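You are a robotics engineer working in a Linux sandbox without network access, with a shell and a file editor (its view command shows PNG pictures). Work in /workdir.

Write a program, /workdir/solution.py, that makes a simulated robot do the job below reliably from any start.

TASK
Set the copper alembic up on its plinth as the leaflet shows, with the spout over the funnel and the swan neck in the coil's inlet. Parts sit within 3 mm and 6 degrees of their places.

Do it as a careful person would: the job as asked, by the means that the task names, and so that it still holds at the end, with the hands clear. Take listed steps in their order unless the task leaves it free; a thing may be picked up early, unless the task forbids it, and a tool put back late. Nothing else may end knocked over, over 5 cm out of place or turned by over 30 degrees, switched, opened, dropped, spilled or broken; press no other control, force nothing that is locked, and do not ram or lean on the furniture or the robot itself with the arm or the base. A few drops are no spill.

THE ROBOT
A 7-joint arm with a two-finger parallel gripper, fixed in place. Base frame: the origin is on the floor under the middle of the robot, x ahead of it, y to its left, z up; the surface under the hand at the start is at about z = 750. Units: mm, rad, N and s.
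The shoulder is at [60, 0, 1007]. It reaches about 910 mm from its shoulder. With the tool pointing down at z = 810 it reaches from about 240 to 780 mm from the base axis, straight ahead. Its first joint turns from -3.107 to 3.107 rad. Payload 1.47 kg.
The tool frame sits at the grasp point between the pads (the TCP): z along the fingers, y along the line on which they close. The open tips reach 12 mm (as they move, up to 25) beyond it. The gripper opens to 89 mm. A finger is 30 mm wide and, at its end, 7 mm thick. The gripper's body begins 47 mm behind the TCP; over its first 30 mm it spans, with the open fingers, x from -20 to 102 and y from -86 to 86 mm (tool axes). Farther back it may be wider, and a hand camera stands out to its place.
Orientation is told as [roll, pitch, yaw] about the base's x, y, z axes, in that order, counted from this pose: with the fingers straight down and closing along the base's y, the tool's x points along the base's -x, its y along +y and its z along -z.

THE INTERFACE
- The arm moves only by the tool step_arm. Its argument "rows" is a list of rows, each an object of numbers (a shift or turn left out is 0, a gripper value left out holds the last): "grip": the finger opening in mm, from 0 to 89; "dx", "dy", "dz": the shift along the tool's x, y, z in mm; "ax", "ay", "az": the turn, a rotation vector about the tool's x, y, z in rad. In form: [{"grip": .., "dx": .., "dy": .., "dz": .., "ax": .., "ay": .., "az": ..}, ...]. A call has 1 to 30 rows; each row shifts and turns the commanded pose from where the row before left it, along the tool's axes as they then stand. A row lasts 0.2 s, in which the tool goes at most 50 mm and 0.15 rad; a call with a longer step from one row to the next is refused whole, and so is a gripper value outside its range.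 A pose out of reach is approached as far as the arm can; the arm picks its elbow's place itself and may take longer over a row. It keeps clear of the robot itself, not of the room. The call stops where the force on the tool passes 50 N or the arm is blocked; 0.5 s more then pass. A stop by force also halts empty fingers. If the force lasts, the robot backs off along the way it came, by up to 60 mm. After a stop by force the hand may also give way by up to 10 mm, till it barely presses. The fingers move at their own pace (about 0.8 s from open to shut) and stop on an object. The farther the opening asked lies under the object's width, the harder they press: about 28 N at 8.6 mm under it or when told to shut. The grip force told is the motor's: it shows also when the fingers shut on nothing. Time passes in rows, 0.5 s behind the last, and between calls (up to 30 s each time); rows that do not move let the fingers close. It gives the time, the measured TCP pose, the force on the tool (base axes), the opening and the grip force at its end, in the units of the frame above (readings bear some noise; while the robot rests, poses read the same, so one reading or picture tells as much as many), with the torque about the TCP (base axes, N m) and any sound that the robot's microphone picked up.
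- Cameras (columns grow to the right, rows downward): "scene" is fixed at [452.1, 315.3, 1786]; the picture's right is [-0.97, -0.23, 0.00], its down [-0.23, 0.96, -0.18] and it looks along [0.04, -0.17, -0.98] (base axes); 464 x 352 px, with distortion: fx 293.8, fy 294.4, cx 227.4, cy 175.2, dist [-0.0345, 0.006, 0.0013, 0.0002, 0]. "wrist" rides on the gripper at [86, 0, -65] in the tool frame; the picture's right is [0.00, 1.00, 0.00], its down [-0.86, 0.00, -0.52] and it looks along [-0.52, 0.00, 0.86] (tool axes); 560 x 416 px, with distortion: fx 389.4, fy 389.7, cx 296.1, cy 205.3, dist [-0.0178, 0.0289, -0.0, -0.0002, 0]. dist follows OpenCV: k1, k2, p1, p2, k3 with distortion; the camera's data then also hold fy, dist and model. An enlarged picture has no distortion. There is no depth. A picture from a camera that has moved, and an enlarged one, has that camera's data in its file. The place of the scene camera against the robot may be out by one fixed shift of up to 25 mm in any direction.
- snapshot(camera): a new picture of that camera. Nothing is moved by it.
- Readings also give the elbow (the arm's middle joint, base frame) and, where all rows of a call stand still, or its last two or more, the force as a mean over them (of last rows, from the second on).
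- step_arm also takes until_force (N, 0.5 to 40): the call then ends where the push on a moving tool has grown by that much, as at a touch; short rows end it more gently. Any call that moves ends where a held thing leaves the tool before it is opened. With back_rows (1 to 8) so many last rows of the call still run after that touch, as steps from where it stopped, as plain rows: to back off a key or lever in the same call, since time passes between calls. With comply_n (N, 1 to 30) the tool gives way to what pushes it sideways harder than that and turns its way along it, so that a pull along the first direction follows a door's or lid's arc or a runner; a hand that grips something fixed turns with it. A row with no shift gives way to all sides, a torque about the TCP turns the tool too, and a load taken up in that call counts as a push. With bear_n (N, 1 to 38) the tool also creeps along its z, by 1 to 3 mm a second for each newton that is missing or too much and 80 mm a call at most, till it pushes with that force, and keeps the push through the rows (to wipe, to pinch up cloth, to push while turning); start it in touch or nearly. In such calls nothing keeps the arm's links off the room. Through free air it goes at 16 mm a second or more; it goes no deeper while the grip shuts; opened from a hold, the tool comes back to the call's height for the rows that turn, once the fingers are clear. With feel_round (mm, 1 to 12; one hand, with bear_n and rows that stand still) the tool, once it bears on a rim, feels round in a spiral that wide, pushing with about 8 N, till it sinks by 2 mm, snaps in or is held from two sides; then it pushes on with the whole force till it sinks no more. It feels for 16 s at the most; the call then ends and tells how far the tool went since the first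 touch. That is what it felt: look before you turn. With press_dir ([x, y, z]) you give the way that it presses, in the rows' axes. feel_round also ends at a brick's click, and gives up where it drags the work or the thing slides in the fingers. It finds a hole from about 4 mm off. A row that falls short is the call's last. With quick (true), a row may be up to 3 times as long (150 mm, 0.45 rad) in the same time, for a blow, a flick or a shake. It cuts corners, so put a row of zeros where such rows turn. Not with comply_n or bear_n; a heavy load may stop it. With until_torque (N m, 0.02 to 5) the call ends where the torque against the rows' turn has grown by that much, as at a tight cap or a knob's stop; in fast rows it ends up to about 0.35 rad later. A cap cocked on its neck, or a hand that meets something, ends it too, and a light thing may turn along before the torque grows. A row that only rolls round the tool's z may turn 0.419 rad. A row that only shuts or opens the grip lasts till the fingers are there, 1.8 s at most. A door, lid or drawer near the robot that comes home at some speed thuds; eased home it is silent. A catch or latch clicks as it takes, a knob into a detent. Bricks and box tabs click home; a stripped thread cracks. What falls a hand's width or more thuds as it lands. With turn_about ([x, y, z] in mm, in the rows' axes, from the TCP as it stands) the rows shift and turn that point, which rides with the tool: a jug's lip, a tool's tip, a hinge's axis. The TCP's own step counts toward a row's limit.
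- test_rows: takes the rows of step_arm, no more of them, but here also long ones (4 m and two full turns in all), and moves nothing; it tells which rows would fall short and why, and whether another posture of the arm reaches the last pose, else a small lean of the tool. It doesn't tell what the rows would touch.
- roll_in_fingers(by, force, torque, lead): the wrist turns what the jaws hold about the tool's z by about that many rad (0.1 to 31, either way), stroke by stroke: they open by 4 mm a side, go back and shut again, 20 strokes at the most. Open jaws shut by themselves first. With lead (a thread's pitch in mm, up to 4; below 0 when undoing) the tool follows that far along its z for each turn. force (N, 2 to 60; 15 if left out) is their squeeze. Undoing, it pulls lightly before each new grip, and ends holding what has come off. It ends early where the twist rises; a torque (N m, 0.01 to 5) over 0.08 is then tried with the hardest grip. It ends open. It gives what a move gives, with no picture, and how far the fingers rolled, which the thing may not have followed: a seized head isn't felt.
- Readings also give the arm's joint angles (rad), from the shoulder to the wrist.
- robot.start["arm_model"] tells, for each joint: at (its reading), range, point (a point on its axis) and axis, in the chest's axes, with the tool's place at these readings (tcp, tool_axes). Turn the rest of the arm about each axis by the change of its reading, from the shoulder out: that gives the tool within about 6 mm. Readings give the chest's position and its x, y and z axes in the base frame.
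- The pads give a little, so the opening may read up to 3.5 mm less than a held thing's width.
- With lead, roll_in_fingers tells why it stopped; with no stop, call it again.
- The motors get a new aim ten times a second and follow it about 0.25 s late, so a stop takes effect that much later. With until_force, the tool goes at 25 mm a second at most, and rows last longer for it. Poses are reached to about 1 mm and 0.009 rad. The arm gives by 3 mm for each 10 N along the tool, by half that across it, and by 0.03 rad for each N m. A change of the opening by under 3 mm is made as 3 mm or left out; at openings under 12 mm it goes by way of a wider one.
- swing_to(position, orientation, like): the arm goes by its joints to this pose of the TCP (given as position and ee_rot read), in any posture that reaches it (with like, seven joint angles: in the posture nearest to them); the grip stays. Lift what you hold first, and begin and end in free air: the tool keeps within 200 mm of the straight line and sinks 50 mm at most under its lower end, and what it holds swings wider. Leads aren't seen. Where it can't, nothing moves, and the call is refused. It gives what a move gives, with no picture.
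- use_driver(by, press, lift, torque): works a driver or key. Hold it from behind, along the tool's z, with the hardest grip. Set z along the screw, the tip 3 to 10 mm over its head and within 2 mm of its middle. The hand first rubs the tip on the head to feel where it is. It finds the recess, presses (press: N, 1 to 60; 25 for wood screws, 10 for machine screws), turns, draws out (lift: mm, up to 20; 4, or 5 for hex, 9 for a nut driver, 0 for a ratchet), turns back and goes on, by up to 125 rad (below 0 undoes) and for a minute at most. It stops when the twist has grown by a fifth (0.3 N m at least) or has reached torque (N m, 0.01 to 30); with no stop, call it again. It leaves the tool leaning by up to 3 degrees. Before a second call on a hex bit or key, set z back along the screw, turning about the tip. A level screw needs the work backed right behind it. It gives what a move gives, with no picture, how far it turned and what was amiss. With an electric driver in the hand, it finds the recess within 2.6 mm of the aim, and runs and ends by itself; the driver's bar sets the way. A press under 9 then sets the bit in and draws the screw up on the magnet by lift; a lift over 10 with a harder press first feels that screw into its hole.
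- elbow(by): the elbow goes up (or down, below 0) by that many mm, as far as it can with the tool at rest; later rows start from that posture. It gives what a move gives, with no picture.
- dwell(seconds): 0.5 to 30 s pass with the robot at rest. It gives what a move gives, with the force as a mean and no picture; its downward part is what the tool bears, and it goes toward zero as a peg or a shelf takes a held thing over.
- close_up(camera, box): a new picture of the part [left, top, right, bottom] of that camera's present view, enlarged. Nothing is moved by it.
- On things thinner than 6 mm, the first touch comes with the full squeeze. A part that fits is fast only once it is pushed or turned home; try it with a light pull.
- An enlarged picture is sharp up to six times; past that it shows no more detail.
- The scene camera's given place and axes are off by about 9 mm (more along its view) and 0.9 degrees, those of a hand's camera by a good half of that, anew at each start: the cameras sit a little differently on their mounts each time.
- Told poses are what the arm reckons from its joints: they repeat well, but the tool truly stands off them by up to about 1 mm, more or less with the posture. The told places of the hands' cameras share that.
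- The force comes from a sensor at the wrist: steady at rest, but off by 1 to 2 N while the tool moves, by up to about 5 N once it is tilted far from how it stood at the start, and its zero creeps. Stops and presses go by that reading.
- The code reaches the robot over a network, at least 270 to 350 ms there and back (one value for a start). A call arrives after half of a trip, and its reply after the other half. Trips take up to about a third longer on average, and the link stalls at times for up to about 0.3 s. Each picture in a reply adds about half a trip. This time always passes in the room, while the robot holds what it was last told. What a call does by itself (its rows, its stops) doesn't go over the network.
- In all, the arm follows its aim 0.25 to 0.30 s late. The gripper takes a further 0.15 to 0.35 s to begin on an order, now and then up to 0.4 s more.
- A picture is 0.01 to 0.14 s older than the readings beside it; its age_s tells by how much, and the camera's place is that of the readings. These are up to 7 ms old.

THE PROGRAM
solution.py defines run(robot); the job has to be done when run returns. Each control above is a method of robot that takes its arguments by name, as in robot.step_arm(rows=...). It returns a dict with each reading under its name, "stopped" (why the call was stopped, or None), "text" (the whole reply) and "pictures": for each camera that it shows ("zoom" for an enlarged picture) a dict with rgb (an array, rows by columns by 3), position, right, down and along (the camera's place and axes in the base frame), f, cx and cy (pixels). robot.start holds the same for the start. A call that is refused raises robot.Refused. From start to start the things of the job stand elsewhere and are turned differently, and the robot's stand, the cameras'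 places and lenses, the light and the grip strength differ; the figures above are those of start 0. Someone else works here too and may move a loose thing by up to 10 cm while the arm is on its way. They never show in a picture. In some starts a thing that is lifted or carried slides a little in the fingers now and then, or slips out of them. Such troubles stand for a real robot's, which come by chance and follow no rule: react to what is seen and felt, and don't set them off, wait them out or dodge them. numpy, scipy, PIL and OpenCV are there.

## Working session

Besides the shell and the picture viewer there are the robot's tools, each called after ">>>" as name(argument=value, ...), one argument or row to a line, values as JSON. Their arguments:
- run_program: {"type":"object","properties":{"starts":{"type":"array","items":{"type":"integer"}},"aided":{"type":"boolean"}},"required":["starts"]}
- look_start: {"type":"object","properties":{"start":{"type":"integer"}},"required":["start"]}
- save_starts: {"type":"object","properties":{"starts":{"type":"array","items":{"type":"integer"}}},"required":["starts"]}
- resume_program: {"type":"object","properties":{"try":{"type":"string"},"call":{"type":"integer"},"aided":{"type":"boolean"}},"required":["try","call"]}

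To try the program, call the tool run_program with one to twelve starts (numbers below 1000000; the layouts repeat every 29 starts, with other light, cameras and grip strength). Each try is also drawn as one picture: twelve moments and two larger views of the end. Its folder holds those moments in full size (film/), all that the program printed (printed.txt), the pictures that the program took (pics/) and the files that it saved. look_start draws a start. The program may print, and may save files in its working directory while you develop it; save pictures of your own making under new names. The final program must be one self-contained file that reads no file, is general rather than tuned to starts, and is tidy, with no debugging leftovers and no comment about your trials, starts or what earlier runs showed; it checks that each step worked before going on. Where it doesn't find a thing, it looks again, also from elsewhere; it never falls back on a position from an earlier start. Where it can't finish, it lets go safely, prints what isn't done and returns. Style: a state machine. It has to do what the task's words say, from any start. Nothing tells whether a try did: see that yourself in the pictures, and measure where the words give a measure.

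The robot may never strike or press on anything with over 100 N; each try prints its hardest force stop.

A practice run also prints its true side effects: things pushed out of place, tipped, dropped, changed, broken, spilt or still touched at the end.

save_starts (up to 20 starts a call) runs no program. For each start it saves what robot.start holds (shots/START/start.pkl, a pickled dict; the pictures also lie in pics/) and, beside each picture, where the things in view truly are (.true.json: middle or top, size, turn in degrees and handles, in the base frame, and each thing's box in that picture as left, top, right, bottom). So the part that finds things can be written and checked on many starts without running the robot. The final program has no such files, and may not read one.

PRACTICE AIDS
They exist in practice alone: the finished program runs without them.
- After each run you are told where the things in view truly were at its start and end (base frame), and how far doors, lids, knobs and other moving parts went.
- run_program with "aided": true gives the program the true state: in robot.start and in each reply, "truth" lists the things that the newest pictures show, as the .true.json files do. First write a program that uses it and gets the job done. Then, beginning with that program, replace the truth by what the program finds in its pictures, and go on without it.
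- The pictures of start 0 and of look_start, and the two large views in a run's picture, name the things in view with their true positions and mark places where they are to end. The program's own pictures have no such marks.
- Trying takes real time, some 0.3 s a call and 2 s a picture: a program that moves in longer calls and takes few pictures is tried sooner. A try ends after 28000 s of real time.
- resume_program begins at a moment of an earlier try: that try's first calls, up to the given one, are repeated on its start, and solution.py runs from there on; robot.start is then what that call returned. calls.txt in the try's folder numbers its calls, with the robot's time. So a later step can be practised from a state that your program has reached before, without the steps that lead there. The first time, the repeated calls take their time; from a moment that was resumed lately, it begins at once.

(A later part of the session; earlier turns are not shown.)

>>> run_program(
  starts=[1016,1017,1021,1023,1024,1027,1029,1030,1033,1034,1038,1040],
  aided=false,
)

```text
start 1016: the program ran to its end; ended at 784 s after 416 calls; force stops 0; side effects: none; picture: runs/027_start1016/film.png
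truly, at the start (base frame, mm): spirit burner middle [651.0, 127.0, 779.0], turned 150.0 degrees; stove ring middle [400.0, 283.0, 785.0], turned -166.0 degrees; copper boiler middle [518.0, 346.0, 792.0], turned 168.0 degrees; copper column middle [636.0, 278.0, 783.0], turned -128.0 degrees; petal sieve middle [420.0, -58.0, 786.0], turned 6.0 degrees; onion helmet middle [488.0, 211.0, 789.0], turned 105.0 degrees; cooler pedestal middle [461.0, -136.0, 802.0], turned -87.0 degrees; receiver phial middle [525.0, -247.0, 785.0], turned -67.0 degrees; phial funnel middle [379.0, -336.0, 776.0], turned 61.0 degrees; cooling bucket middle [473.0, -388.0, 786.0], turned 3.0 degrees; cooling coil middle [322.0, -181.0, 792.0], turned 20.0 degrees; swan neck pipe middle [629.0, -248.0, 801.0], turned -90.0 degrees; dial thermometer middle [677.0, -320.0, 772.0], turned 77.0 degrees
truly, at the end (base frame, mm): stove ring middle [554.0, 90.0, 799.0], turned 150.0 degrees; copper boiler middle [554.0, 90.0, 853.0], turned 151.0 degrees; copper column middle [553.0, 90.0, 903.0], turned -143.0 degrees; onion helmet middle [554.0, 90.0, 949.0], turned -150.0 degrees; cooler pedestal middle [554.0, -50.0, 816.0], turned -73.0 degrees; receiver phial middle [554.0, -108.0, 799.0], turned -96.0 degrees; phial funnel middle [554.0, -108.0, 830.0], turned 47.0 degrees; cooling bucket middle [554.0, -67.0, 885.0], turned -90.0 degrees; cooling coil middle [555.0, -50.0, 899.0], turned -89.0 degrees; swan neck pipe middle [554.0, 22.0, 965.0], turned -90.0 degrees; dial thermometer middle [554.0, 90.0, 1012.0], turned -90.0 degrees; alembic kit board middle [506.0, 0.0, 783.0], turned -90.0 degrees; walnut plinth middle [554.0, 0.0, 769.0], turned -90.0 degrees
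grasp: the sieve is not in the fingers
The alembic is set up.

start 1017: the program ran to its end; ended at 944 s after 530 calls; force stops 0; side effects: none; picture: runs/027_start1017/film.png
truly, at the start (base frame, mm): spirit burner middle [525.0, 248.0, 776.0], turned 17.0 degrees; stove ring middle [562.0, 333.0, 785.0], turned -76.0 degrees; copper boiler middle [671.0, 445.0, 788.0], turned -129.0 degrees; copper column middle [698.0, 245.0, 783.0], turned -90.0 degrees; petal sieve middle [520.0, 40.0, 782.0], turned 1.0 degrees; onion helmet middle [847.0, 189.0, 789.0], turned -87.0 degrees; cooler pedestal middle [640.0, -252.0, 802.0], turned 112.0 degrees; receiver phial middle [519.0, -16.0, 776.0], turned -1.0 degrees; phial funnel middle [748.0, -317.0, 776.0], turned -123.0 degrees; cooling bucket middle [541.0, -287.0, 790.0], turned 162.0 degrees; cooling coil middle [616.0, 150.0, 796.0], turned -26.0 degrees; swan neck pipe middle [829.0, -198.0, 801.0], turned -90.0 degrees; dial thermometer middle [710.0, -209.0, 765.0], turned 40.0 degrees
truly, at the end (base frame, mm): stove ring middle [754.0, 141.0, 799.0], turned -31.0 degrees; copper boiler middle [754.0, 140.0, 853.0], turned -143.0 degrees; copper column middle [754.0, 140.0, 903.0], turned -75.0 degrees; onion helmet middle [754.0, 141.0, 949.0], turned -118.0 degrees; cooler pedestal middle [754.0, 0.0, 816.0], turned 172.0 degrees; receiver phial middle [754.0, -58.0, 799.0], turned -105.0 degrees; phial funnel middle [754.0, -57.0, 830.0], turned -6.0 degrees; cooling bucket middle [754.0, -18.0, 885.0], turned -90.0 degrees; cooling coil middle [755.0, 0.0, 899.0], turned -90.0 degrees; swan neck pipe middle [754.0, 73.0, 965.0], turned -90.0 degrees; dial thermometer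 middle [754.0, 141.0, 1012.0], turned -89.0 degrees; alembic kit board middle [706.0, 50.0, 783.0], turned -90.0 degrees; walnut plinth middle [754.0, 50.0, 769.0], turned -90.0 degrees
The alembic is set up.

start 1021: the program ran to its end; ended at 905 s after 459 calls; force stops 0; side effects: none; picture: runs/027_start1021/film.png
truly, at the start (base frame, mm): spirit burner middle [374.0, 83.0, 776.0], turned 74.0 degrees; stove ring middle [496.0, 245.0, 785.0], turned -94.0 degrees; copper boiler middle [702.0, 181.0, 792.0], turned 42.0 degrees; copper column middle [590.0, 150.0, 783.0], turned -176.0 degrees; petal sieve middle [590.0, 228.0, 786.0], turned -83.0 degrees; onion helmet middle [794.0, 79.0, 774.0], turned 55.0 degrees; cooler pedestal middle [590.0, -325.0, 802.0], turned -83.0 degrees; receiver phial middle [514.0, -196.0, 785.0], turned -169.0 degrees; phial funnel middle [449.0, 61.0, 776.0], turned 108.0 degrees; cooling bucket middle [486.0, -53.0, 790.0], turned 88.0 degrees; cooling coil middle [371.0, -235.0, 792.0], turned -48.0 degrees; swan neck pipe middle [679.0, -298.0, 801.0], turned -90.0 degrees; dial thermometer middle [395.0, -130.0, 765.0], turned 168.0 degrees; alembic kit board middle [556.0, -50.0, 783.0], turned -90.0 degrees; walnut plinth middle [604.0, -50.0, 769.0], turned -90.0 degrees
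truly, at the end (base frame, mm): spirit burner middle [603.0, 41.0, 793.0], turned 45.0 degrees; stove ring middle [603.0, 41.0, 799.0], turned -90.0 degrees; copper boiler middle [603.0, 41.0, 853.0], turned 26.0 degrees; copper column middle [603.0, 41.0, 903.0], turned 139.0 degrees; onion helmet middle [603.0, 41.0, 949.0], turned 72.0 degrees; cooler pedestal middle [603.0, -100.0, 816.0], turned -67.0 degrees; receiver phial middle [604.0, -157.0, 799.0], turned 146.0 degrees; phial funnel middle [604.0, -158.0, 830.0], turned 17.0 degrees; cooling bucket middle [604.0, -117.0, 885.0], turned -90.0 degrees; cooling coil middle [604.0, -100.0, 899.0], turned -89.0 degrees; swan neck pipe middle [603.0, -27.0, 965.0], turned -90.0 degrees; dial thermometer middle [603.0, 41.0, 1012.0], turned -90.0 degrees; alembic kit board middle [556.0, -50.0, 783.0], turned -90.0 degrees; walnut plinth middle [604.0, -50.0, 769.0], turned -90.0 degrees
The alembic is set up.

start 1023: the program ran to its end; ended at 1619 s after 978 calls; force stops 0; side effects: none; picture: runs/027_start1023/film.png
truly, at the start (base frame, mm): spirit burner middle [762.0, 171.0, 770.0], turned 65.0 degrees; stove ring middle [485.0, 272.0, 785.0], turned 77.0 degrees; copper boiler middle [701.0, 292.0, 792.0], turned 179.0 degrees; copper column middle [613.0, 301.0, 783.0], turned -23.0 degrees; petal sieve middle [364.0, -68.0, 781.0], turned -57.0 degrees; onion helmet middle [602.0, 196.0, 789.0], turned 150.0 degrees; cooler pedestal middle [578.0, -240.0, 802.0], turned 178.0 degrees; receiver phial middle [461.0, 33.0, 785.0], turned 26.0 degrees; phial funnel middle [445.0, 179.0, 776.0], turned -178.0 degrees; cooling bucket middle [441.0, -344.0, 790.0],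 turned 125.0 degrees; cooling coil middle [372.0, 97.0, 792.0], turned 60.0 degrees; swan neck pipe middle [679.0, -248.0, 801.0], turned -90.0 degrees; dial thermometer middle [715.0, -239.0, 765.0], turned 125.0 degrees; alembic kit board middle [556.0, 0.0, 783.0], turned -90.0 degrees; walnut plinth middle [604.0, 0.0, 769.0], turned -90.0 degrees
truly, at the end (base frame, mm): stove ring middle [600.0, 96.0, 799.0], turned 30.0 degrees; copper boiler middle [600.0, 96.0, 853.0], turned -152.0 degrees; copper column middle [600.0, 96.0, 903.0], turned -38.0 degrees; onion helmet middle [600.0, 96.0, 949.0], turned 75.0 degrees; cooler pedestal middle [598.0, -43.0, 816.0], turned -152.0 degrees; receiver phial middle [597.0, -101.0, 799.0], turned -34.0 degrees; phial funnel middle [597.0, -102.0, 830.0], turned 92.0 degrees; cooling bucket middle [598.0, -60.0, 885.0], turned -91.0 degrees; cooling coil middle [598.0, -44.0, 899.0], turned -88.0 degrees; swan neck pipe middle [599.0, 28.0, 965.0], turned -91.0 degrees; dial thermometer middle [597.0, -264.0, 770.0], turned -40.0 degrees; walnut plinth middle [599.0, 6.0, 769.0], turned -91.0 degrees; alembic kit board middle [551.0, 7.0, 783.0], turned -91.0 degrees; alembic leaflet middle [899.0, -105.0, 883.0], turned -81.0 degrees
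insert: the thermometer does not go home
The thermometer is not where it was.
grasp: the thermometer is not in the fingers
grasp: the thermometer is not in the fingers
grasp: the thermometer is not in the fingers
Not on its seat: thermometer

start 1024: the program ran to its end; ended at 1081 s after 569 calls; force stops 0; side effects: none; picture: runs/027_start1024/film.png
truly, at the start (base frame, mm): spirit burner middle [502.0, 107.0, 779.0], turned -121.0 degrees; stove ring middle [421.0, 198.0, 785.0], turned 78.0 degrees; copper boiler middle [652.0, 320.0, 792.0], turned 81.0 degrees; copper column middle [409.0, 116.0, 783.0], turned 171.0 degrees; petal sieve middle [744.0, 188.0, 782.0], turned 15.0 degrees; onion helmet middle [512.0, 192.0, 789.0], turned -110.0 degrees; cooler pedestal middle [539.0, -222.0, 802.0], turned 27.0 degrees; receiver phial middle [479.0, -92.0, 785.0], turned 51.0 degrees; phial funnel middle [377.0, -93.0, 767.0], turned 118.0 degrees; cooling bucket middle [454.0, -359.0, 790.0], turned -179.0 degrees; cooling coil middle [599.0, -346.0, 796.0], turned 110.0 degrees; swan neck pipe middle [679.0, -248.0, 801.0], turned -90.0 degrees; dial thermometer middle [632.0, -169.0, 765.0], turned -60.0 degrees; alembic kit board middle [556.0, 0.0, 783.0], turned -90.0 degrees; walnut plinth middle [603.0, 0.0, 769.0], turned -90.0 degrees
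truly, at the end (base frame, mm): spirit burner middle [603.0, 90.0, 793.0], turned -121.0 degrees; stove ring middle [603.0, 90.0, 799.0], turned 90.0 degrees; copper boiler middle [603.0, 90.0, 853.0], turned 65.0 degrees; copper column middle [603.0, 90.0, 903.0], turned 171.0 degrees; onion helmet middle [604.0, 91.0, 949.0], turned -6.0 degrees; cooler pedestal middle [603.0, -50.0, 816.0], turned 56.0 degrees; receiver phial middle [604.0, -107.0, 799.0], turned -9.0 degrees; phial funnel middle [603.0, -107.0, 830.0], turned 54.0 degrees; cooling bucket middle [604.0, -66.0, 885.0], turned -90.0 degrees; cooling coil middle [605.0, -49.0, 899.0], turned -89.0 degrees; swan neck pipe middle [604.0, 23.0, 965.0], turned -90.0 degrees; dial thermometer middle [604.0, 91.0, 1012.0], turned -90.0 degrees; alembic kit board middle [556.0, 0.0, 783.0], turned -90.0 degrees; walnut plinth middle [604.0, 0.0, 769.0], turned -90.0 degrees; alembic leaflet middle [871.0, -171.0, 883.0], turned -94.0 degrees
grasp: things have changed round the stove ring
grasp: the arm stopped: stopped in row 10: the held thing left the tool; the commanded pose is now the measured one
The funnel is not where it was.
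carry: the arm stopped: stopped in row 13: the held thing left the tool; the commanded pose is now the measured one
The swan neck is not where it was.
The alembic is set up.

start 1027: the program ran to its end; ended at 453 s after 229 calls; force stops 0; side effects: none; picture: runs/027_start1027/film.png
truly, at the start (base frame, mm): spirit burner middle [431.0, 50.0, 779.0], turned -94.0 degrees; stove ring middle [534.0, 392.0, 781.0], turned -89.0 degrees; copper boiler middle [563.0, 244.0, 792.0], turned 171.0 degrees; copper column middle [372.0, 283.0, 779.0], turned -96.0 degrees; petal sieve middle [760.0, 180.0, 777.0], turned 17.0 degrees; onion helmet middle [640.0, 368.0, 789.0], turned 81.0 degrees; cooler pedestal middle [578.0, -204.0, 802.0], turned -36.0 degrees; receiver phial middle [392.0, 119.0, 785.0], turned -46.0 degrees; phial funnel middle [367.0, -334.0, 760.0], turned -111.0 degrees; cooling bucket middle [476.0, -335.0, 790.0], turned -54.0 degrees; cooling coil middle [607.0, -322.0, 796.0], turned -88.0 degrees; swan neck pipe middle [679.0, -248.0, 801.0], turned -90.0 degrees; dial thermometer middle [505.0, -195.0, 765.0], turned -116.0 degrees; alembic kit board middle [556.0, 0.0, 783.0], turned -90.0 degrees; walnut plinth middle [603.0, 0.0, 769.0], turned -90.0 degrees
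truly, at the end (base frame, mm): copper boiler middle [603.0, 91.0, 853.0], turned 140.0 degrees; copper column middle [604.0, 91.0, 903.0], turned -96.0 degrees; petal sieve middle [808.0, 95.0, 763.0], turned 29.0 degrees; onion helmet middle [640.0, 368.0, 789.0], turned 81.0 degrees; cooler pedestal middle [578.0, -204.0, 802.0], turned -36.0 degrees; receiver phial middle [392.0, 119.0, 785.0], turned -46.0 degrees; phial funnel middle [367.0, -334.0, 760.0], turned -111.0 degrees; cooling bucket middle [476.0, -335.0, 790.0], turned -54.0 degrees; cooling coil middle [607.0, -322.0, 796.0], turned -88.0 degrees; swan neck pipe middle [679.0, -248.0, 801.0], turned -90.0 degrees; dial thermometer middle [505.0, -195.0, 765.0], turned -116.0 degrees
grasp: the arm stopped: stopped in row 5: the held thing left the tool; the commanded pose is now the measured one
The burner is not where it was.
carry: the arm stopped: stopped in row 8: the held thing left the tool; the commanded pose is now the measured one
The boiler is not where it was.
carry: the arm stopped: stopped in row 7: the held thing left the tool; the commanded pose is now the measured one
The sieve is not where it was.
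inspect: there is no view of the sieve
inspect: there is no view of the sieve
inspect: there is no view of the sieve
inspect: there is no view of the sieve
inspect: there is no view of the sieve
inspect: there is no view of the sieve
inspect: there is no view of the sieve
inspect: there is no view of the sieve
Not on its seat: sieve, helmet, pedestal, phial, funnel, bucket, coil, swan neck, thermometer

start 1029: the program ran to its end; ended at 952 s after 481 calls; force stops 0; side effects: none; picture: runs/027_start1029/film.png
truly, at the start (base frame, mm): spirit burner middle [719.0, 176.0, 779.0], turned -168.0 degrees; stove ring middle [442.0, 401.0, 785.0], turned -133.0 degrees; copper boiler middle [556.0, 314.0, 792.0], turned 52.0 degrees; copper column middle [612.0, 438.0, 779.0], turned -117.0 degrees; petal sieve middle [412.0, 149.0, 786.0], turned 172.0 degrees; onion helmet middle [798.0, 313.0, 773.0], turned 111.0 degrees; cooler pedestal middle [430.0, 49.0, 802.0], turned 72.0 degrees; receiver phial middle [470.0, 179.0, 785.0], turned -149.0 degrees; phial funnel middle [635.0, -317.0, 776.0], turned -36.0 degrees; cooling bucket middle [550.0, -158.0, 790.0], turned 26.0 degrees; cooling coil middle [406.0, -210.0, 796.0], turned 113.0 degrees; swan neck pipe middle [679.0, -198.0, 801.0], turned -90.0 degrees; dial thermometer middle [544.0, -287.0, 765.0], turned -160.0 degrees; alembic kit board middle [556.0, 50.0, 783.0], turned -90.0 degrees; walnut plinth middle [603.0, 50.0, 769.0], turned -90.0 degrees; alembic leaflet middle [879.0, -93.0, 883.0], turned -88.0 degrees
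truly, at the end (base frame, mm): stove ring middle [604.0, 141.0, 799.0], turned -150.0 degrees; copper boiler middle [603.0, 140.0, 853.0], turned 37.0 degrees; copper column middle [603.0, 141.0, 903.0], turned 140.0 degrees; onion helmet middle [603.0, 140.0, 949.0], turned 159.0 degrees; cooler pedestal middle [604.0, 0.0, 816.0], turned 57.0 degrees; receiver phial middle [603.0, -57.0, 799.0], turned 106.0 degrees; phial funnel middle [604.0, -58.0, 830.0], turned -82.0 degrees; cooling bucket middle [604.0, -17.0, 885.0], turned -90.0 degrees; cooling coil middle [604.0, 0.0, 899.0], turned -89.0 degrees; swan neck pipe middle [604.0, 73.0, 965.0], turned -90.0 degrees; dial thermometer middle [603.0, 140.0, 1012.0], turned -90.0 degrees; alembic kit board middle [556.0, 50.0, 783.0], turned -90.0 degrees; walnut plinth middle [603.0, 50.0, 769.0], turned -90.0 degrees; alembic leaflet middle [879.0, -93.0, 883.0], turned -88.0 degrees
carry: the arm stopped: stopped in row 4: the held thing left the tool; the commanded pose is now the measured one
The thermometer is not where it was.
The alembic is set up.

start 1030: the program ran to its end; ended at 789 s after 418 calls; force stops 0; side effects: none; picture: runs/027_start1030/film.png
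truly, at the start (base frame, mm): spirit burner middle [493.0, 375.0, 779.0], turned -126.0 degrees; stove ring middle [576.0, 374.0, 785.0], turned 46.0 degrees; copper boiler middle [688.0, 383.0, 792.0], turned 109.0 degrees; copper column middle [581.0, 15.0, 783.0], turned -138.0 degrees; petal sieve middle [562.0, 95.0, 786.0], turned -80.0 degrees; onion helmet middle [884.0, 162.0, 780.0], turned 177.0 degrees; cooler pedestal middle [716.0, -163.0, 802.0], turned -111.0 degrees; receiver phial middle [494.0, -123.0, 785.0], turned 172.0 degrees; phial funnel middle [639.0, -199.0, 776.0], turned 102.0 degrees; cooling bucket middle [670.0, -288.0, 790.0], turned 132.0 degrees; cooling coil middle [499.0, -20.0, 796.0], turned 9.0 degrees; swan neck pipe middle [779.0, -198.0, 801.0], turned -90.0 degrees; dial thermometer middle [505.0, -242.0, 765.0], turned 103.0 degrees; alembic kit board middle [656.0, 50.0, 783.0], turned -90.0 degrees
truly, at the end (base frame, mm): stove ring middle [704.0, 140.0, 799.0], turned 30.0 degrees; copper boiler middle [704.0, 140.0, 853.0], turned 93.0 degrees; copper column middle [704.0, 140.0, 903.0], turned 132.0 degrees; onion helmet middle [704.0, 140.0, 949.0], turned -137.0 degrees; cooler pedestal middle [703.0, 0.0, 816.0], turned -101.0 degrees; receiver phial middle [703.0, -59.0, 799.0], turned 113.0 degrees; phial funnel middle [704.0, -58.0, 830.0], turned 39.0 degrees; cooling bucket middle [703.0, -17.0, 885.0], turned -90.0 degrees; cooling coil middle [704.0, 0.0, 899.0], turned -92.0 degrees; swan neck pipe middle [704.0, 72.0, 965.0], turned -90.0 degrees; dial thermometer middle [704.0, 140.0, 1012.0], turned -90.0 degrees; alembic kit board middle [656.0, 50.0, 783.0], turned -90.0 degrees; walnut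 plinth middle [704.0, 50.0, 769.0], turned -90.0 degrees
The alembic is set up.

start 1033: the program ran to its end; ended at 920 s after 467 calls; force stops 0; side effects: none; picture: runs/027_start1033/film.png
truly, at the start (base frame, mm): spirit burner middle [746.0, 300.0, 770.0], turned -142.0 degrees; stove ring middle [447.0, 345.0, 785.0], turned -59.0 degrees; copper boiler middle [584.0, 338.0, 792.0], turned -124.0 degrees; copper column middle [758.0, 157.0, 774.0], turned 15.0 degrees; petal sieve middle [430.0, -6.0, 786.0], turned -146.0 degrees; onion helmet middle [509.0, 196.0, 789.0], turned -144.0 degrees; cooler pedestal middle [502.0, -268.0, 802.0], turned -47.0 degrees; receiver phial middle [367.0, 149.0, 776.0], turned 48.0 degrees; phial funnel middle [375.0, 219.0, 760.0], turned 52.0 degrees; cooling bucket middle [473.0, -376.0, 790.0], turned -69.0 degrees; cooling coil middle [617.0, -278.0, 796.0], turned -135.0 degrees; swan neck pipe middle [679.0, -248.0, 801.0], turned -90.0 degrees; dial thermometer middle [597.0, -359.0, 765.0], turned 144.0 degrees; alembic kit board middle [556.0, 0.0, 783.0], turned -90.0 degrees; walnut plinth middle [603.0, 0.0, 769.0], turned -90.0 degrees
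truly, at the end (base frame, mm): spirit burner middle [603.0, 90.0, 793.0], turned 68.0 degrees; stove ring middle [603.0, 89.0, 799.0], turned -90.0 degrees; copper boiler middle [604.0, 89.0, 853.0], turned -139.0 degrees; copper column middle [603.0, 89.0, 903.0], turned 15.0 degrees; onion helmet middle [603.0, 89.0, 949.0], turned -39.0 degrees; cooler pedestal middle [604.0, -50.0, 816.0], turned -18.0 degrees; receiver phial middle [603.0, -107.0, 799.0], turned -42.0 degrees; phial funnel middle [603.0, -107.0, 830.0], turned 38.0 degrees; cooling bucket middle [604.0, -67.0, 885.0], turned -90.0 degrees; cooling coil middle [604.0, -51.0, 899.0], turned -88.0 degrees; swan neck pipe middle [603.0, 21.0, 965.0], turned -90.0 degrees; dial thermometer middle [604.0, 89.0, 1012.0], turned -90.0 degrees; alembic kit board middle [556.0, 0.0, 783.0], turned -90.0 degrees; walnut plinth middle [604.0, 0.0, 769.0], turned -90.0 degrees
carry: the arm stopped: stopped in row 5: the held thing left the tool; the commanded pose is now the measured one
The coil is not where it was.
The alembic is set up.

start 1034: the program ran to its end; ended at 750 s after 414 calls; force stops 0; side effects: none; picture: runs/027_start1034/film.png
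truly, at the start (base frame, mm): spirit burner middle [575.0, 416.0, 779.0], turned 126.0 degrees; stove ring middle [487.0, 405.0, 785.0], turned -118.0 degrees; copper boiler middle [698.0, 401.0, 792.0], turned -101.0 degrees; copper column middle [370.0, 367.0, 779.0], turned -102.0 degrees; petal sieve middle [522.0, 301.0, 786.0], turned 99.0 degrees; onion helmet middle [710.0, 252.0, 789.0], turned -155.0 degrees; cooler pedestal middle [588.0, -169.0, 802.0], turned -67.0 degrees; receiver phial middle [369.0, -49.0, 776.0], turned 75.0 degrees; phial funnel middle [613.0, -257.0, 776.0], turned 112.0 degrees; cooling bucket middle [472.0, -269.0, 790.0], turned -29.0 degrees; cooling coil middle [395.0, 114.0, 796.0], turned 40.0 degrees; swan neck pipe middle [678.0, -148.0, 801.0], turned -90.0 degrees; dial thermometer middle [381.0, -226.0, 772.0], turned 39.0 degrees; alembic kit board middle [556.0, 100.0, 783.0], turned -90.0 degrees; walnut plinth middle [604.0, 100.0, 769.0], turned -90.0 degrees
truly, at the end (base frame, mm): spirit burner middle [603.0, 189.0, 793.0], turned 95.0 degrees; stove ring middle [603.0, 190.0, 799.0], turned -150.0 degrees; copper boiler middle [604.0, 190.0, 853.0], turned -146.0 degrees; copper column middle [604.0, 190.0, 903.0], turned -148.0 degrees; onion helmet middle [603.0, 190.0, 949.0], turned -155.0 degrees; cooler pedestal middle [604.0, 50.0, 816.0], turned -51.0 degrees; receiver phial middle [604.0, -8.0, 799.0], turned 16.0 degrees; phial funnel middle [604.0, -8.0, 830.0], turned 67.0 degrees; cooling bucket middle [603.0, 32.0, 885.0], turned -91.0 degrees; cooling coil middle [604.0, 49.0, 899.0], turned -89.0 degrees; swan neck pipe middle [603.0, 122.0, 965.0], turned -90.0 degrees; dial thermometer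 middle [602.0, 190.0, 1012.0], turned -92.0 degrees; alembic kit board middle [556.0, 100.0, 783.0], turned -90.0 degrees; walnut plinth middle [604.0, 100.0, 769.0], turned -90.0 degrees
The alembic is set up.

start 1038: the program ran to its end; ended at 821 s after 446 calls; force stops 0; side effects: none; picture: runs/027_start1038/film.png
truly, at the start (base frame, mm): spirit burner middle [315.0, 334.0, 779.0], turned -130.0 degrees; stove ring middle [89.0, 404.0, 785.0], turned -146.0 degrees; copper boiler middle [168.0, 501.0, 792.0], turned -128.0 degrees; copper column middle [219.0, 598.0, 783.0], turned 42.0 degrees; petal sieve middle [246.0, 427.0, 786.0], turned -165.0 degrees; onion helmet middle [457.0, 527.0, 784.0], turned -134.0 degrees; cooler pedestal middle [636.0, 153.0, 802.0], turned -117.0 degrees; receiver phial middle [368.0, 245.0, 785.0], turned 104.0 degrees; phial funnel middle [337.0, 160.0, 776.0], turned -59.0 degrees; cooling bucket middle [671.0, -25.0, 783.0], turned -148.0 degrees; cooling coil middle [461.0, 59.0, 796.0], turned 18.0 degrees; swan neck pipe middle [690.0, 198.0, 801.0], turned -45.0 degrees; dial thermometer middle [721.0, 110.0, 765.0], turned -130.0 degrees; alembic kit board middle [429.0, 287.0, 783.0], turned -45.0 degrees; walnut plinth middle [462.0, 321.0, 769.0], turned -45.0 degrees
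truly, at the end (base frame, mm): copper boiler middle [398.0, 384.0, 853.0], turned -157.0 degrees; copper column middle [398.0, 383.0, 903.0], turned 12.0 degrees; onion helmet middle [398.0, 384.0, 949.0], turned -134.0 degrees; cooler pedestal middle [497.0, 285.0, 816.0], turned -102.0 degrees; receiver phial middle [538.0, 244.0, 799.0], turned 30.0 degrees; phial funnel middle [538.0, 244.0, 830.0], turned -104.0 degrees; cooling bucket middle [509.0, 273.0, 885.0], turned -44.0 degrees; cooling coil middle [496.0, 286.0, 899.0], turned -44.0 degrees; swan neck pipe middle [446.0, 336.0, 965.0], turned -45.0 degrees; dial thermometer middle [399.0, 384.0, 1012.0], turned -45.0 degrees; walnut plinth middle [462.0, 321.0, 769.0], turned -45.0 degrees; alembic kit board middle [429.0, 287.0, 783.0], turned -45.0 degrees
Not on its seat: coil

start 1040: the program ran to its end; ended at 821 s after 439 calls; force stops 0; side effects: none; picture: runs/027_start1040/film.png
truly, at the start (base frame, mm): spirit burner middle [415.0, -64.0, 770.0], turned 135.0 degrees; stove ring middle [557.0, 340.0, 781.0], turned 174.0 degrees; copper boiler middle [730.0, 244.0, 792.0], turned -58.0 degrees; copper column middle [552.0, -172.0, 783.0], turned -169.0 degrees; petal sieve middle [597.0, 193.0, 786.0], turned 32.0 degrees; onion helmet middle [493.0, 198.0, 789.0], turned 135.0 degrees; cooler pedestal middle [635.0, -446.0, 793.0], turned -98.0 degrees; receiver phial middle [669.0, -254.0, 785.0], turned -117.0 degrees; phial funnel middle [427.0, -255.0, 760.0], turned 137.0 degrees; cooling bucket middle [532.0, -419.0, 790.0], turned -121.0 degrees; cooling coil middle [418.0, -338.0, 792.0], turned -12.0 degrees; swan neck pipe middle [728.0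, -298.0, 801.0], turned -90.0 degrees; dial thermometer middle [597.0, -292.0, 765.0], turned 72.0 degrees
truly, at the end (base frame, mm): spirit burner middle [653.0, 39.0, 793.0], turned 150.0 degrees; stove ring middle [654.0, 40.0, 799.0], turned -90.0 degrees; copper boiler middle [655.0, 40.0, 853.0], turned -74.0 degrees; copper column middle [654.0, 39.0, 903.0], turned -155.0 degrees; onion helmet middle [654.0, 39.0, 949.0], turned -138.0 degrees; cooler pedestal middle [653.0, -100.0, 816.0], turned -23.0 degrees; receiver phial middle [654.0, -157.0, 799.0], turned 154.0 degrees; phial funnel middle [654.0, -158.0, 830.0], turned -50.0 degrees; cooling bucket middle [654.0, -117.0, 885.0], turned -90.0 degrees; cooling coil middle [655.0, -101.0, 899.0], turned -89.0 degrees; swan neck pipe middle [654.0, -30.0, 965.0], turned -90.0 degrees; dial thermometer middle [654.0, 38.0, 1012.0], turned -90.0 degrees; alembic kit board middle [606.0, -50.0, 783.0], turned -90.0 degrees; walnut plinth middle [654.0, -50.0, 769.0], turned -90.0 degrees
The alembic is set up.
```

```bash
cd /workdir; L=runs/027_start1023/log.txt; grep -n "INSPECT thermo" $L | head -1; awk '$1>715' $L | grep -v "genexpr" | cut -c1-175 | head -120
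```

```text
395: 667.3 #359 INSPECT thermometer
 721.8 #387    fit227 faced           thermometer v[127, 128] sup 0.57 n  352 d[-0.01  0.06 -0.02] r[ 0.09 -0.02 -0.12]
 721.8 #387    fit228 faced           thermometer v[127, 128] sup 0.46 n  514 d[0.03 0.01 0.17] r[ 0.13  1.49 -0.21]
 721.8 #387    ticks v128 0.1 cos -0.89
 721.8 #387    ticks v128 0.1 cos 0.89
 721.8 #387    plan cost 10.3 w28 lean 20>70 src[ 453.06 -179.8   764.  ] tilt 90 dst[ 559.35 -299.57  760.79] tcp[-0.   27.04 29.14]
 721.8 #387    seen 
 721.8 #387 GRASP thermometer
 726.0 #390    fit229 grasp           thermometer v[129] sup 0.38 n  182 d[-0.44  0.46  0.23] r[-0.01  0.02  0.35]
 728.0 #391    feel touched=False left[-0.26  0.59 -1.  ] df[ 0.   0.  -0.6] 
 730.4 #392    feel touched=False left[ 0.03  0.54 -0.62] df[0.1 0.1 0.2] 
 731.8 #393    grip 0 gap 28.0 force 27.6 f[0.  0.  0.4] dz 0.1 q[-0.62  0.29 -0.    2.23  0.45  0.82  0.82]
 733.7 #395    fit230 look_at_load    thermometer v[130] sup 0.59 n  133 d[ 0.17  0.34 -0.26] r[-0.29 -0.06  0.08]
 733.7 #395 CARRY thermometer
 741.0 #396 INSERT thermometer
 741.0 #397    fit235 look_at_load    thermometer v[131] sup 0.64 n  133 d[ 0.05  0.14 -0.1 ] r[-0.7   0.13 -1.08]
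 741.0 #397    fit240 group 1 v[131] sup 0.05 n  468 d[ 0.86 -0.55 -0.03] r-0.02 sd[0.36 0.46 0.39]
 743.8 #399    fit241 look_at_load    thermometer v[132] sup 0.60 n  136 d[ 0.03  0.04 -0.02] r[ 0.01  0.03 -0.12]
 743.8 #399    fit246 group 1 v[131, 132] sup 0.04 n  856 d[ 0.67 -0.28 -0.05] r-0.01 sd[0.37 0.47 0.38]
 751.7 #404    feel touched=False left[-0.17  0.42  0.41] df[ 1.2 -0.5 -0.1] 
 753.8 #405    feel touched=True left[-0.67 -0.88  5.41] df[-1.5 -0.5 -0.1] 
 755.4 #406    feel touched=True left[-0.77 -1.18  3.91] df[-1.8 -0.6  0.3] 
 755.4 #407    fit247 look_at_load    thermometer v[133] sup 0.62 n  122 d[ 0.02  0.01 -0.03] r[0.2  0.02 0.09]
 755.4 #407 RELEASE thermometer
 757.5 #408    grip 40.0 gap 39.5 force 0.2 f[-1.  -0.2  0.6] dz 1.3 q[-1.25  1.14  0.48  1.24  0.64  1.47 -2.22]
 760.0 #409 CHECK thermometer
 760.0 #410    fit248 check           thermometer v[134] sup 0.02 n  162 d[0.19 0.34 0.05] r[0.   0.   0.04]
 760.0 #410    placed off[ 389.99  -44.33 -228.75] misfit[392.19 229.24 119.99] 
 760.0 #410 INSPECT thermometer
 769.9 #416    found [135, 136] [('thermometer', 0.69, array([ 585.93, -285.99,  763.85]), '')]
 769.9 #416    seen 
 769.9 #416 INSPECT thermometer
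 778.4 #420    fit252 faced           thermometer v[137, 138] sup 0.60 n  330 d[-0.01  0.01 -0.03] r[ 0.12 -0.04 -0.02]
 778.4 #420    fit253 faced           thermometer v[137, 138] sup 0.49 n  491 d[ 0.02 -0.    0.15] r[ 0.94 -0.31 -0.05]
 778.4 #420    ticks v137 0.2 cos -0.90
 778.4 #420    ticks v137 0.2 cos 0.89
 778.4 #420    plan cost 10.2 w28 lean 19>70 src[ 562.99 -290.42  764.1 ] tilt 89 dst[ 559.35 -299.57  760.79] tcp[-0.   24.5  28.21]
 778.4 #420    seen 
 778.4 #420 GRASP thermometer
 784.1 #423    fit254 grasp           thermometer v[139] sup 0.65 n  181 d[ 0.23 -0.19  0.01] r[-0.05  0.13 -0.16]
 786.0 #424    feel touched=False left[ 0.16 -0.46  0.47] df[0.1 0.1 0.3] 
 788.4 #425    feel touched=False left[-0.1  -0.17 -0.32] df[ 0.  -0.2 -0.4] 
 789.9 #426    grip 0 gap 28.0 force 28.2 f[ 0.2 -0.3  0.2] dz 0.2 q[-0.42  0.89  0.    1.21 -0.2   1.33 -0.54]
 791.8 #428    fit255 look_at_load    thermometer v[140] sup 0.55 n  129 d[-0.09  0.4  -0.1 ] r[-0.51 -0.44  0.42]
 791.8 #428 CARRY thermometer
 797.7 #429 INSERT thermometer
 797.7 #430    fit264 look_at_load    thermometer v[141] sup 0.64 n  128 d[ 0.01  0.03 -0.04] r[-0.01 -0.05 -0.01]
 797.7 #430    fit269 group 1 v[141] sup 0.04 n  465 d[ 0.93 -0.96  0.07] r-0.04 sd[0.43 0.53 0.42]
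 800.5 #432    fit270 look_at_load    thermometer v[142] sup 0.60 n  128 d[ 0.   -0.01 -0.  ] r[ 0.07 -0.    0.14]
 800.5 #432    fit275 group 1 v[141, 142] sup 0.06 n  890 d[-1.49  1.3   0.09] r0.07 sd[0.33 0.31 0.29]
 806.1 #436    feel touched=True left[ 0.08 -0.11  8.53] df[-0.1  0.2  0.5] 
 806.1 #437    fit276 look_at_load    thermometer v[143] sup 0.56 n  128 d[ 0.   -0.02  0.  ] r[0.22 0.02 0.26]
 808.1 #439    fit277 look_at_load    thermometer v[144] sup 0.60 n  128 d[0.   0.01 0.01] r[-0.14  0.04 -0.14]
 808.1 #439    fit282 group 1 v[141, 144] sup 0.04 n  880 d[ 0.78 -1.11  0.17] r-0.06 sd[0.34 0.39 0.33]
 812.8 #441    feel touched=True left[-0.02  0.13  3.09] df[0.3 0.  0.5] 
 814.6 #442    feel touched=True left[-0.04 -0.34 10.68] df[-0.4  0.5  0.6] 
 814.6 #443    fit283 look_at_load    thermometer v[145] sup 0.58 n  122 d[ 0.   -0.   -0.01] r[-0.01 -0.01 -0.04]
 816.9 #445    fit284 look_at_load    thermometer v[146] sup 0.61 n  128 d[ 0.    0.02 -0.01] r[-0.09 -0.01 -0.17]
 816.9 #445    fit289 group 1 v[141, 146] sup 0.06 n  894 d[-1.19  0.92 -0.08] r0.07 sd[0.4  0.33 0.31]
 823.8 #450    feel touched=True left[0.36 0.23 8.63] df[0.  0.  0.6] 
 823.8 #451    fit290 look_at_load    thermometer v[147] sup 0.59 n  128 d[ 0.   -0.02  0.  ] r[0.18 0.02 0.24]
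 825.9 #453    fit291 look_at_load    thermometer v[148] sup 0.62 n  128 d[ 0.01 -0.    0.  ] r[-0.01  0.02 -0.03]
 825.9 #453    fit296 group 1 v[141, 148] sup 0.04 n  877 d[ 0.76 -1.18  0.25] r-0.05 sd[0.37 0.44 0.34]
 834.2 #458    feel touched=True left[ 0.29 -0.31  2.61] df[ 0.1 -0.1  0.9] 
 835.9 #459    feel touched=True left[ 0.09 -0.41 10.51] df[-0.8  0.4  0.6] 
 835.9 #460    fit297 look_at_load    thermometer v[149] sup 0.57 n  128 d[ 0.    0.   -0.01] r[-0.03 -0.01 -0.08]
 838.2 #462    fit298 look_at_load    thermometer v[150] sup 0.59 n  128 d[0. 0. 0.] r[-0.02  0.    0.07]
 838.2 #462    fit303 group 1 v[141, 150] sup 0.04 n  894 d[-0.27  1.    0.1 ] r0.02 sd[0.43 0.35 0.32]
 845.0 #467    feel touched=True left[0.77 0.03 8.77] df[ 0.3 -0.1  1.2] 
 845.0 #468    fit304 look_at_load    thermometer v[151] sup 0.59 n  128 d[ 0.01 -0.02 -0.  ] r[0.17 0.01 0.2 ]
 847.1 #470    fit305 look_at_load    thermometer v[152] sup 0.60 n  129 d[0.   0.02 0.  ] r[-0.17  0.02 -0.15]
 847.1 #470    fit310 group 1 v[141, 152] sup 0.04 n  877 d[0.37 1.1  0.22] r0.02 sd[0.39 0.35 0.32]
 854.0 #474    feel touched=True left[ 0.81 -0.02  2.47] df[ 0.2 -0.1  0.9] 
 855.8 #475    feel touched=True left[ 0.93  0.06 10.54] df[-0.1  0.1  0.1] 
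 855.8 #476    fit311 look_at_load    thermometer v[153] sup 0.56 n  129 d[-0.    0.01 -0.01] r[ 0.02 -0.   -0.06]
 858.2 #478    fit312 look_at_load    thermometer v[154] sup 0.59 n  128 d[0.   0.02 0.  ] r[-0.05  0.01 -0.11]
 858.2 #478    fit317 group 1 v[141, 154] sup 0.04 n  878 d[ 0.84 -1.15  0.13] r-0.06 sd[0.38 0.46 0.35]
 864.1 #481    feel touched=True left[-0.15 -0.01  2.36] df[0.3 0.  0.5] 
 865.8 #482    feel touched=True left[-0.1  -0.22 10.73] df[-0.5  0.2 -0.1] 
 865.8 #483    fit318 look_at_load    thermometer v[155] sup 0.59 n  119 d[ 0.    0.   -0.01] r[ 0.04 -0.01 -0.02]
 868.1 #485    fit319 look_at_load    thermometer v[156] sup 0.60 n  128 d[ 0.    0.02 -0.  ] r[-0.07 -0.   -0.07]
 868.1 #485    fit324 group 1 v[141, 156] sup 0.08 n  899 d[-2.21  1.07 -0.04] r0.04 sd[0.33 0.3  0.28]
 871.6 #487    feel touched=True left[ 0.18 -0.15  8.91] df[0.3 0.  0.7] 
 871.6 #488    fit325 look_at_load    thermometer v[157] sup 0.58 n  128 d[ 0.   -0.02 -0.01] r[ 0.25 -0.01  0.27]
 873.7 #490    fit326 look_at_load    thermometer v[158] sup 0.60 n  128 d[0.01 0.01 0.  ] r[-0.1   0.02 -0.12]
 873.7 #490    fit331 group 1 v[141, 158] sup 0.04 n  887 d[-0.46  0.81 -0.18] r0.02 sd[0.41 0.36 0.32]
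 880.8 #495    feel touched=True left[ 1.79 -0.2   6.76] df[ 1.1 -0.3 -0.5] 
 880.8 #496    fit332 look_at_load    thermometer v[159] sup 0.59 n  128 d[-0.   -0.02  0.  ] r[0.13 0.01 0.24]
 883.0 #498    fit333 look_at_load    thermometer v[160] sup 0.61 n  128 d[-0.    0.01 -0.  ] r[-0.07  0.01 -0.13]
 883.0 #498    fit338 group 1 v[141, 160] sup 0.04 n  885 d[ 1.06 -0.89  0.13] r-0.05 sd[0.37 0.49 0.35]
 886.5 #500    feel touched=True left[-0.22  0.01  8.72] df[-0.1  0.2  0.6] 
 886.5 #501    fit339 look_at_load    thermometer v[161] sup 0.57 n  128 d[ 0.    0.   -0.01] r[-0.01 -0.   -0.03]
 888.6 #503    fit340 look_at_load    thermometer v[162] sup 0.58 n  128 d[0.01 0.01 0.01] r[-0.15  0.03 -0.12]
 888.6 #503    fit345 group 1 v[141, 162] sup 0.04 n  882 d[ 0.19  1.02 -0.08] r0.04 sd[0.44 0.36 0.32]
 893.1 #506    feel touched=True left[-0.16 -0.17  8.73] df[0.1 0.1 0.4] 
 893.1 #507    fit346 look_at_load    thermometer v[163] sup 0.57 n  127 d[-0.   -0.01 -0.01] r[ 0.19 -0.    0.12]
 895.2 #509    fit347 look_at_load    thermometer v[164] sup 0.56 n  127 d[ 0.    0.01 -0.  ] r[-0.1   0.   -0.14]
 895.2 #509    fit352 group 1 v[141, 164] sup 0.04 n  874 d[ 1.07 -0.92 -0.01] r-0.04 sd[0.35 0.49 0.35]
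 901.0 #512    feel touched=False left[-0.46 -0.75 -0.06] df[ 0.1 -0.5  0.5] 
 902.5 #513    feel touched=True left[-0.52 -1.09  8.48] df[-0.4 -0.7 -0.7] 
 904.0 #514    feel touched=True left[-0.72 -0.89  7.78] df[-0.7 -0.4  0.1] 
 904.0 #515    fit353 look_at_load    thermometer v[165] sup 0.59 n  115 d[ 0.    0.   -0.01] r[ 0.01 -0.02  0.04]
 906.3 #517    fit354 look_at_load    thermometer v[166] sup 0.57 n  128 d[-0.    0.01 -0.01] r[ 0.04 -0.03 -0.  ]
 906.3 #517    fit359 group 1 v[141, 166] sup 0.03 n  890 d[0.31 0.65 0.23] r-0.01 sd[0.41 0.47 0.35]
 912.2 #520    feel touched=True left[ 0.19 -0.57  2.73] df[0.1 0.1 1. ] 
 913.9 #521    feel touched=True left[ 0.28 -0.53 10.46] df[-0.2  0.1 -0.3] 
 913.9 #522    fit360 look_at_load    thermometer v[167] sup 0.57 n  122 d[ 0.01 -0.01 -0.  ] r[ 0.05 -0.01  0.1 ]
 917.9 #524    !! Setback('the thermometer does not go home')
 917.9 #524    PRINT insert: the thermometer does not go home
 917.9 #524 RECOVER thermometer
 917.9 #525    fit361 look_at_load    thermometer v[168] sup 0.64 n  128 d[ 0.    0.05 -0.  ] r[-0.09 -0.01 -0.28]
 917.9 #525 CARRY thermometer
 920.2 #526 INSERT thermometer
 920.2 #527    fit370 look_at_load    thermometer v[169] sup 0.63 n  128 d[-0.01  0.01 -0.  ] r[ 0.01 -0.01 -0.06]
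 920.2 #527    fit375 group 1 v[169] sup 0.04 n  466 d[ 0.4  -1.03 -0.14] r-0.02 sd[0.47 0.54 0.42]
 923.0 #529    fit376 look_at_load    thermometer v[170] sup 0.59 n  128 d[0.   0.01 0.01] r[-0.08  0.03 -0.08]
 923.0 #529    fit381 group 1 v[169, 170] sup 0.03 n  896 d[-0.38  0.15 -0.16] r0.01 sd[0.41 0.45 0.34]
 930.0 #534    feel touched=True left[0.76 0.42 7.05] df[0.4 0.1 0.8] 
 930.0 #535    fit382 look_at_load    thermometer v[171] sup 0.58 n  128 d[ 0.   -0.01 -0.  ] r[0.11 0.01 0.12]
 932.2 #537    fit383 look_at_load    thermometer v[172] sup 0.59 n  128 d[-0.  0.  0.] r[-0.03  0.02 -0.07]
 932.2 #537    fit388 group 1 v[169, 172] sup 0.03 n  877 d[ 0.37 -1.11 -0.04] r-0.03 sd[0.4  0.48 0.36]
```

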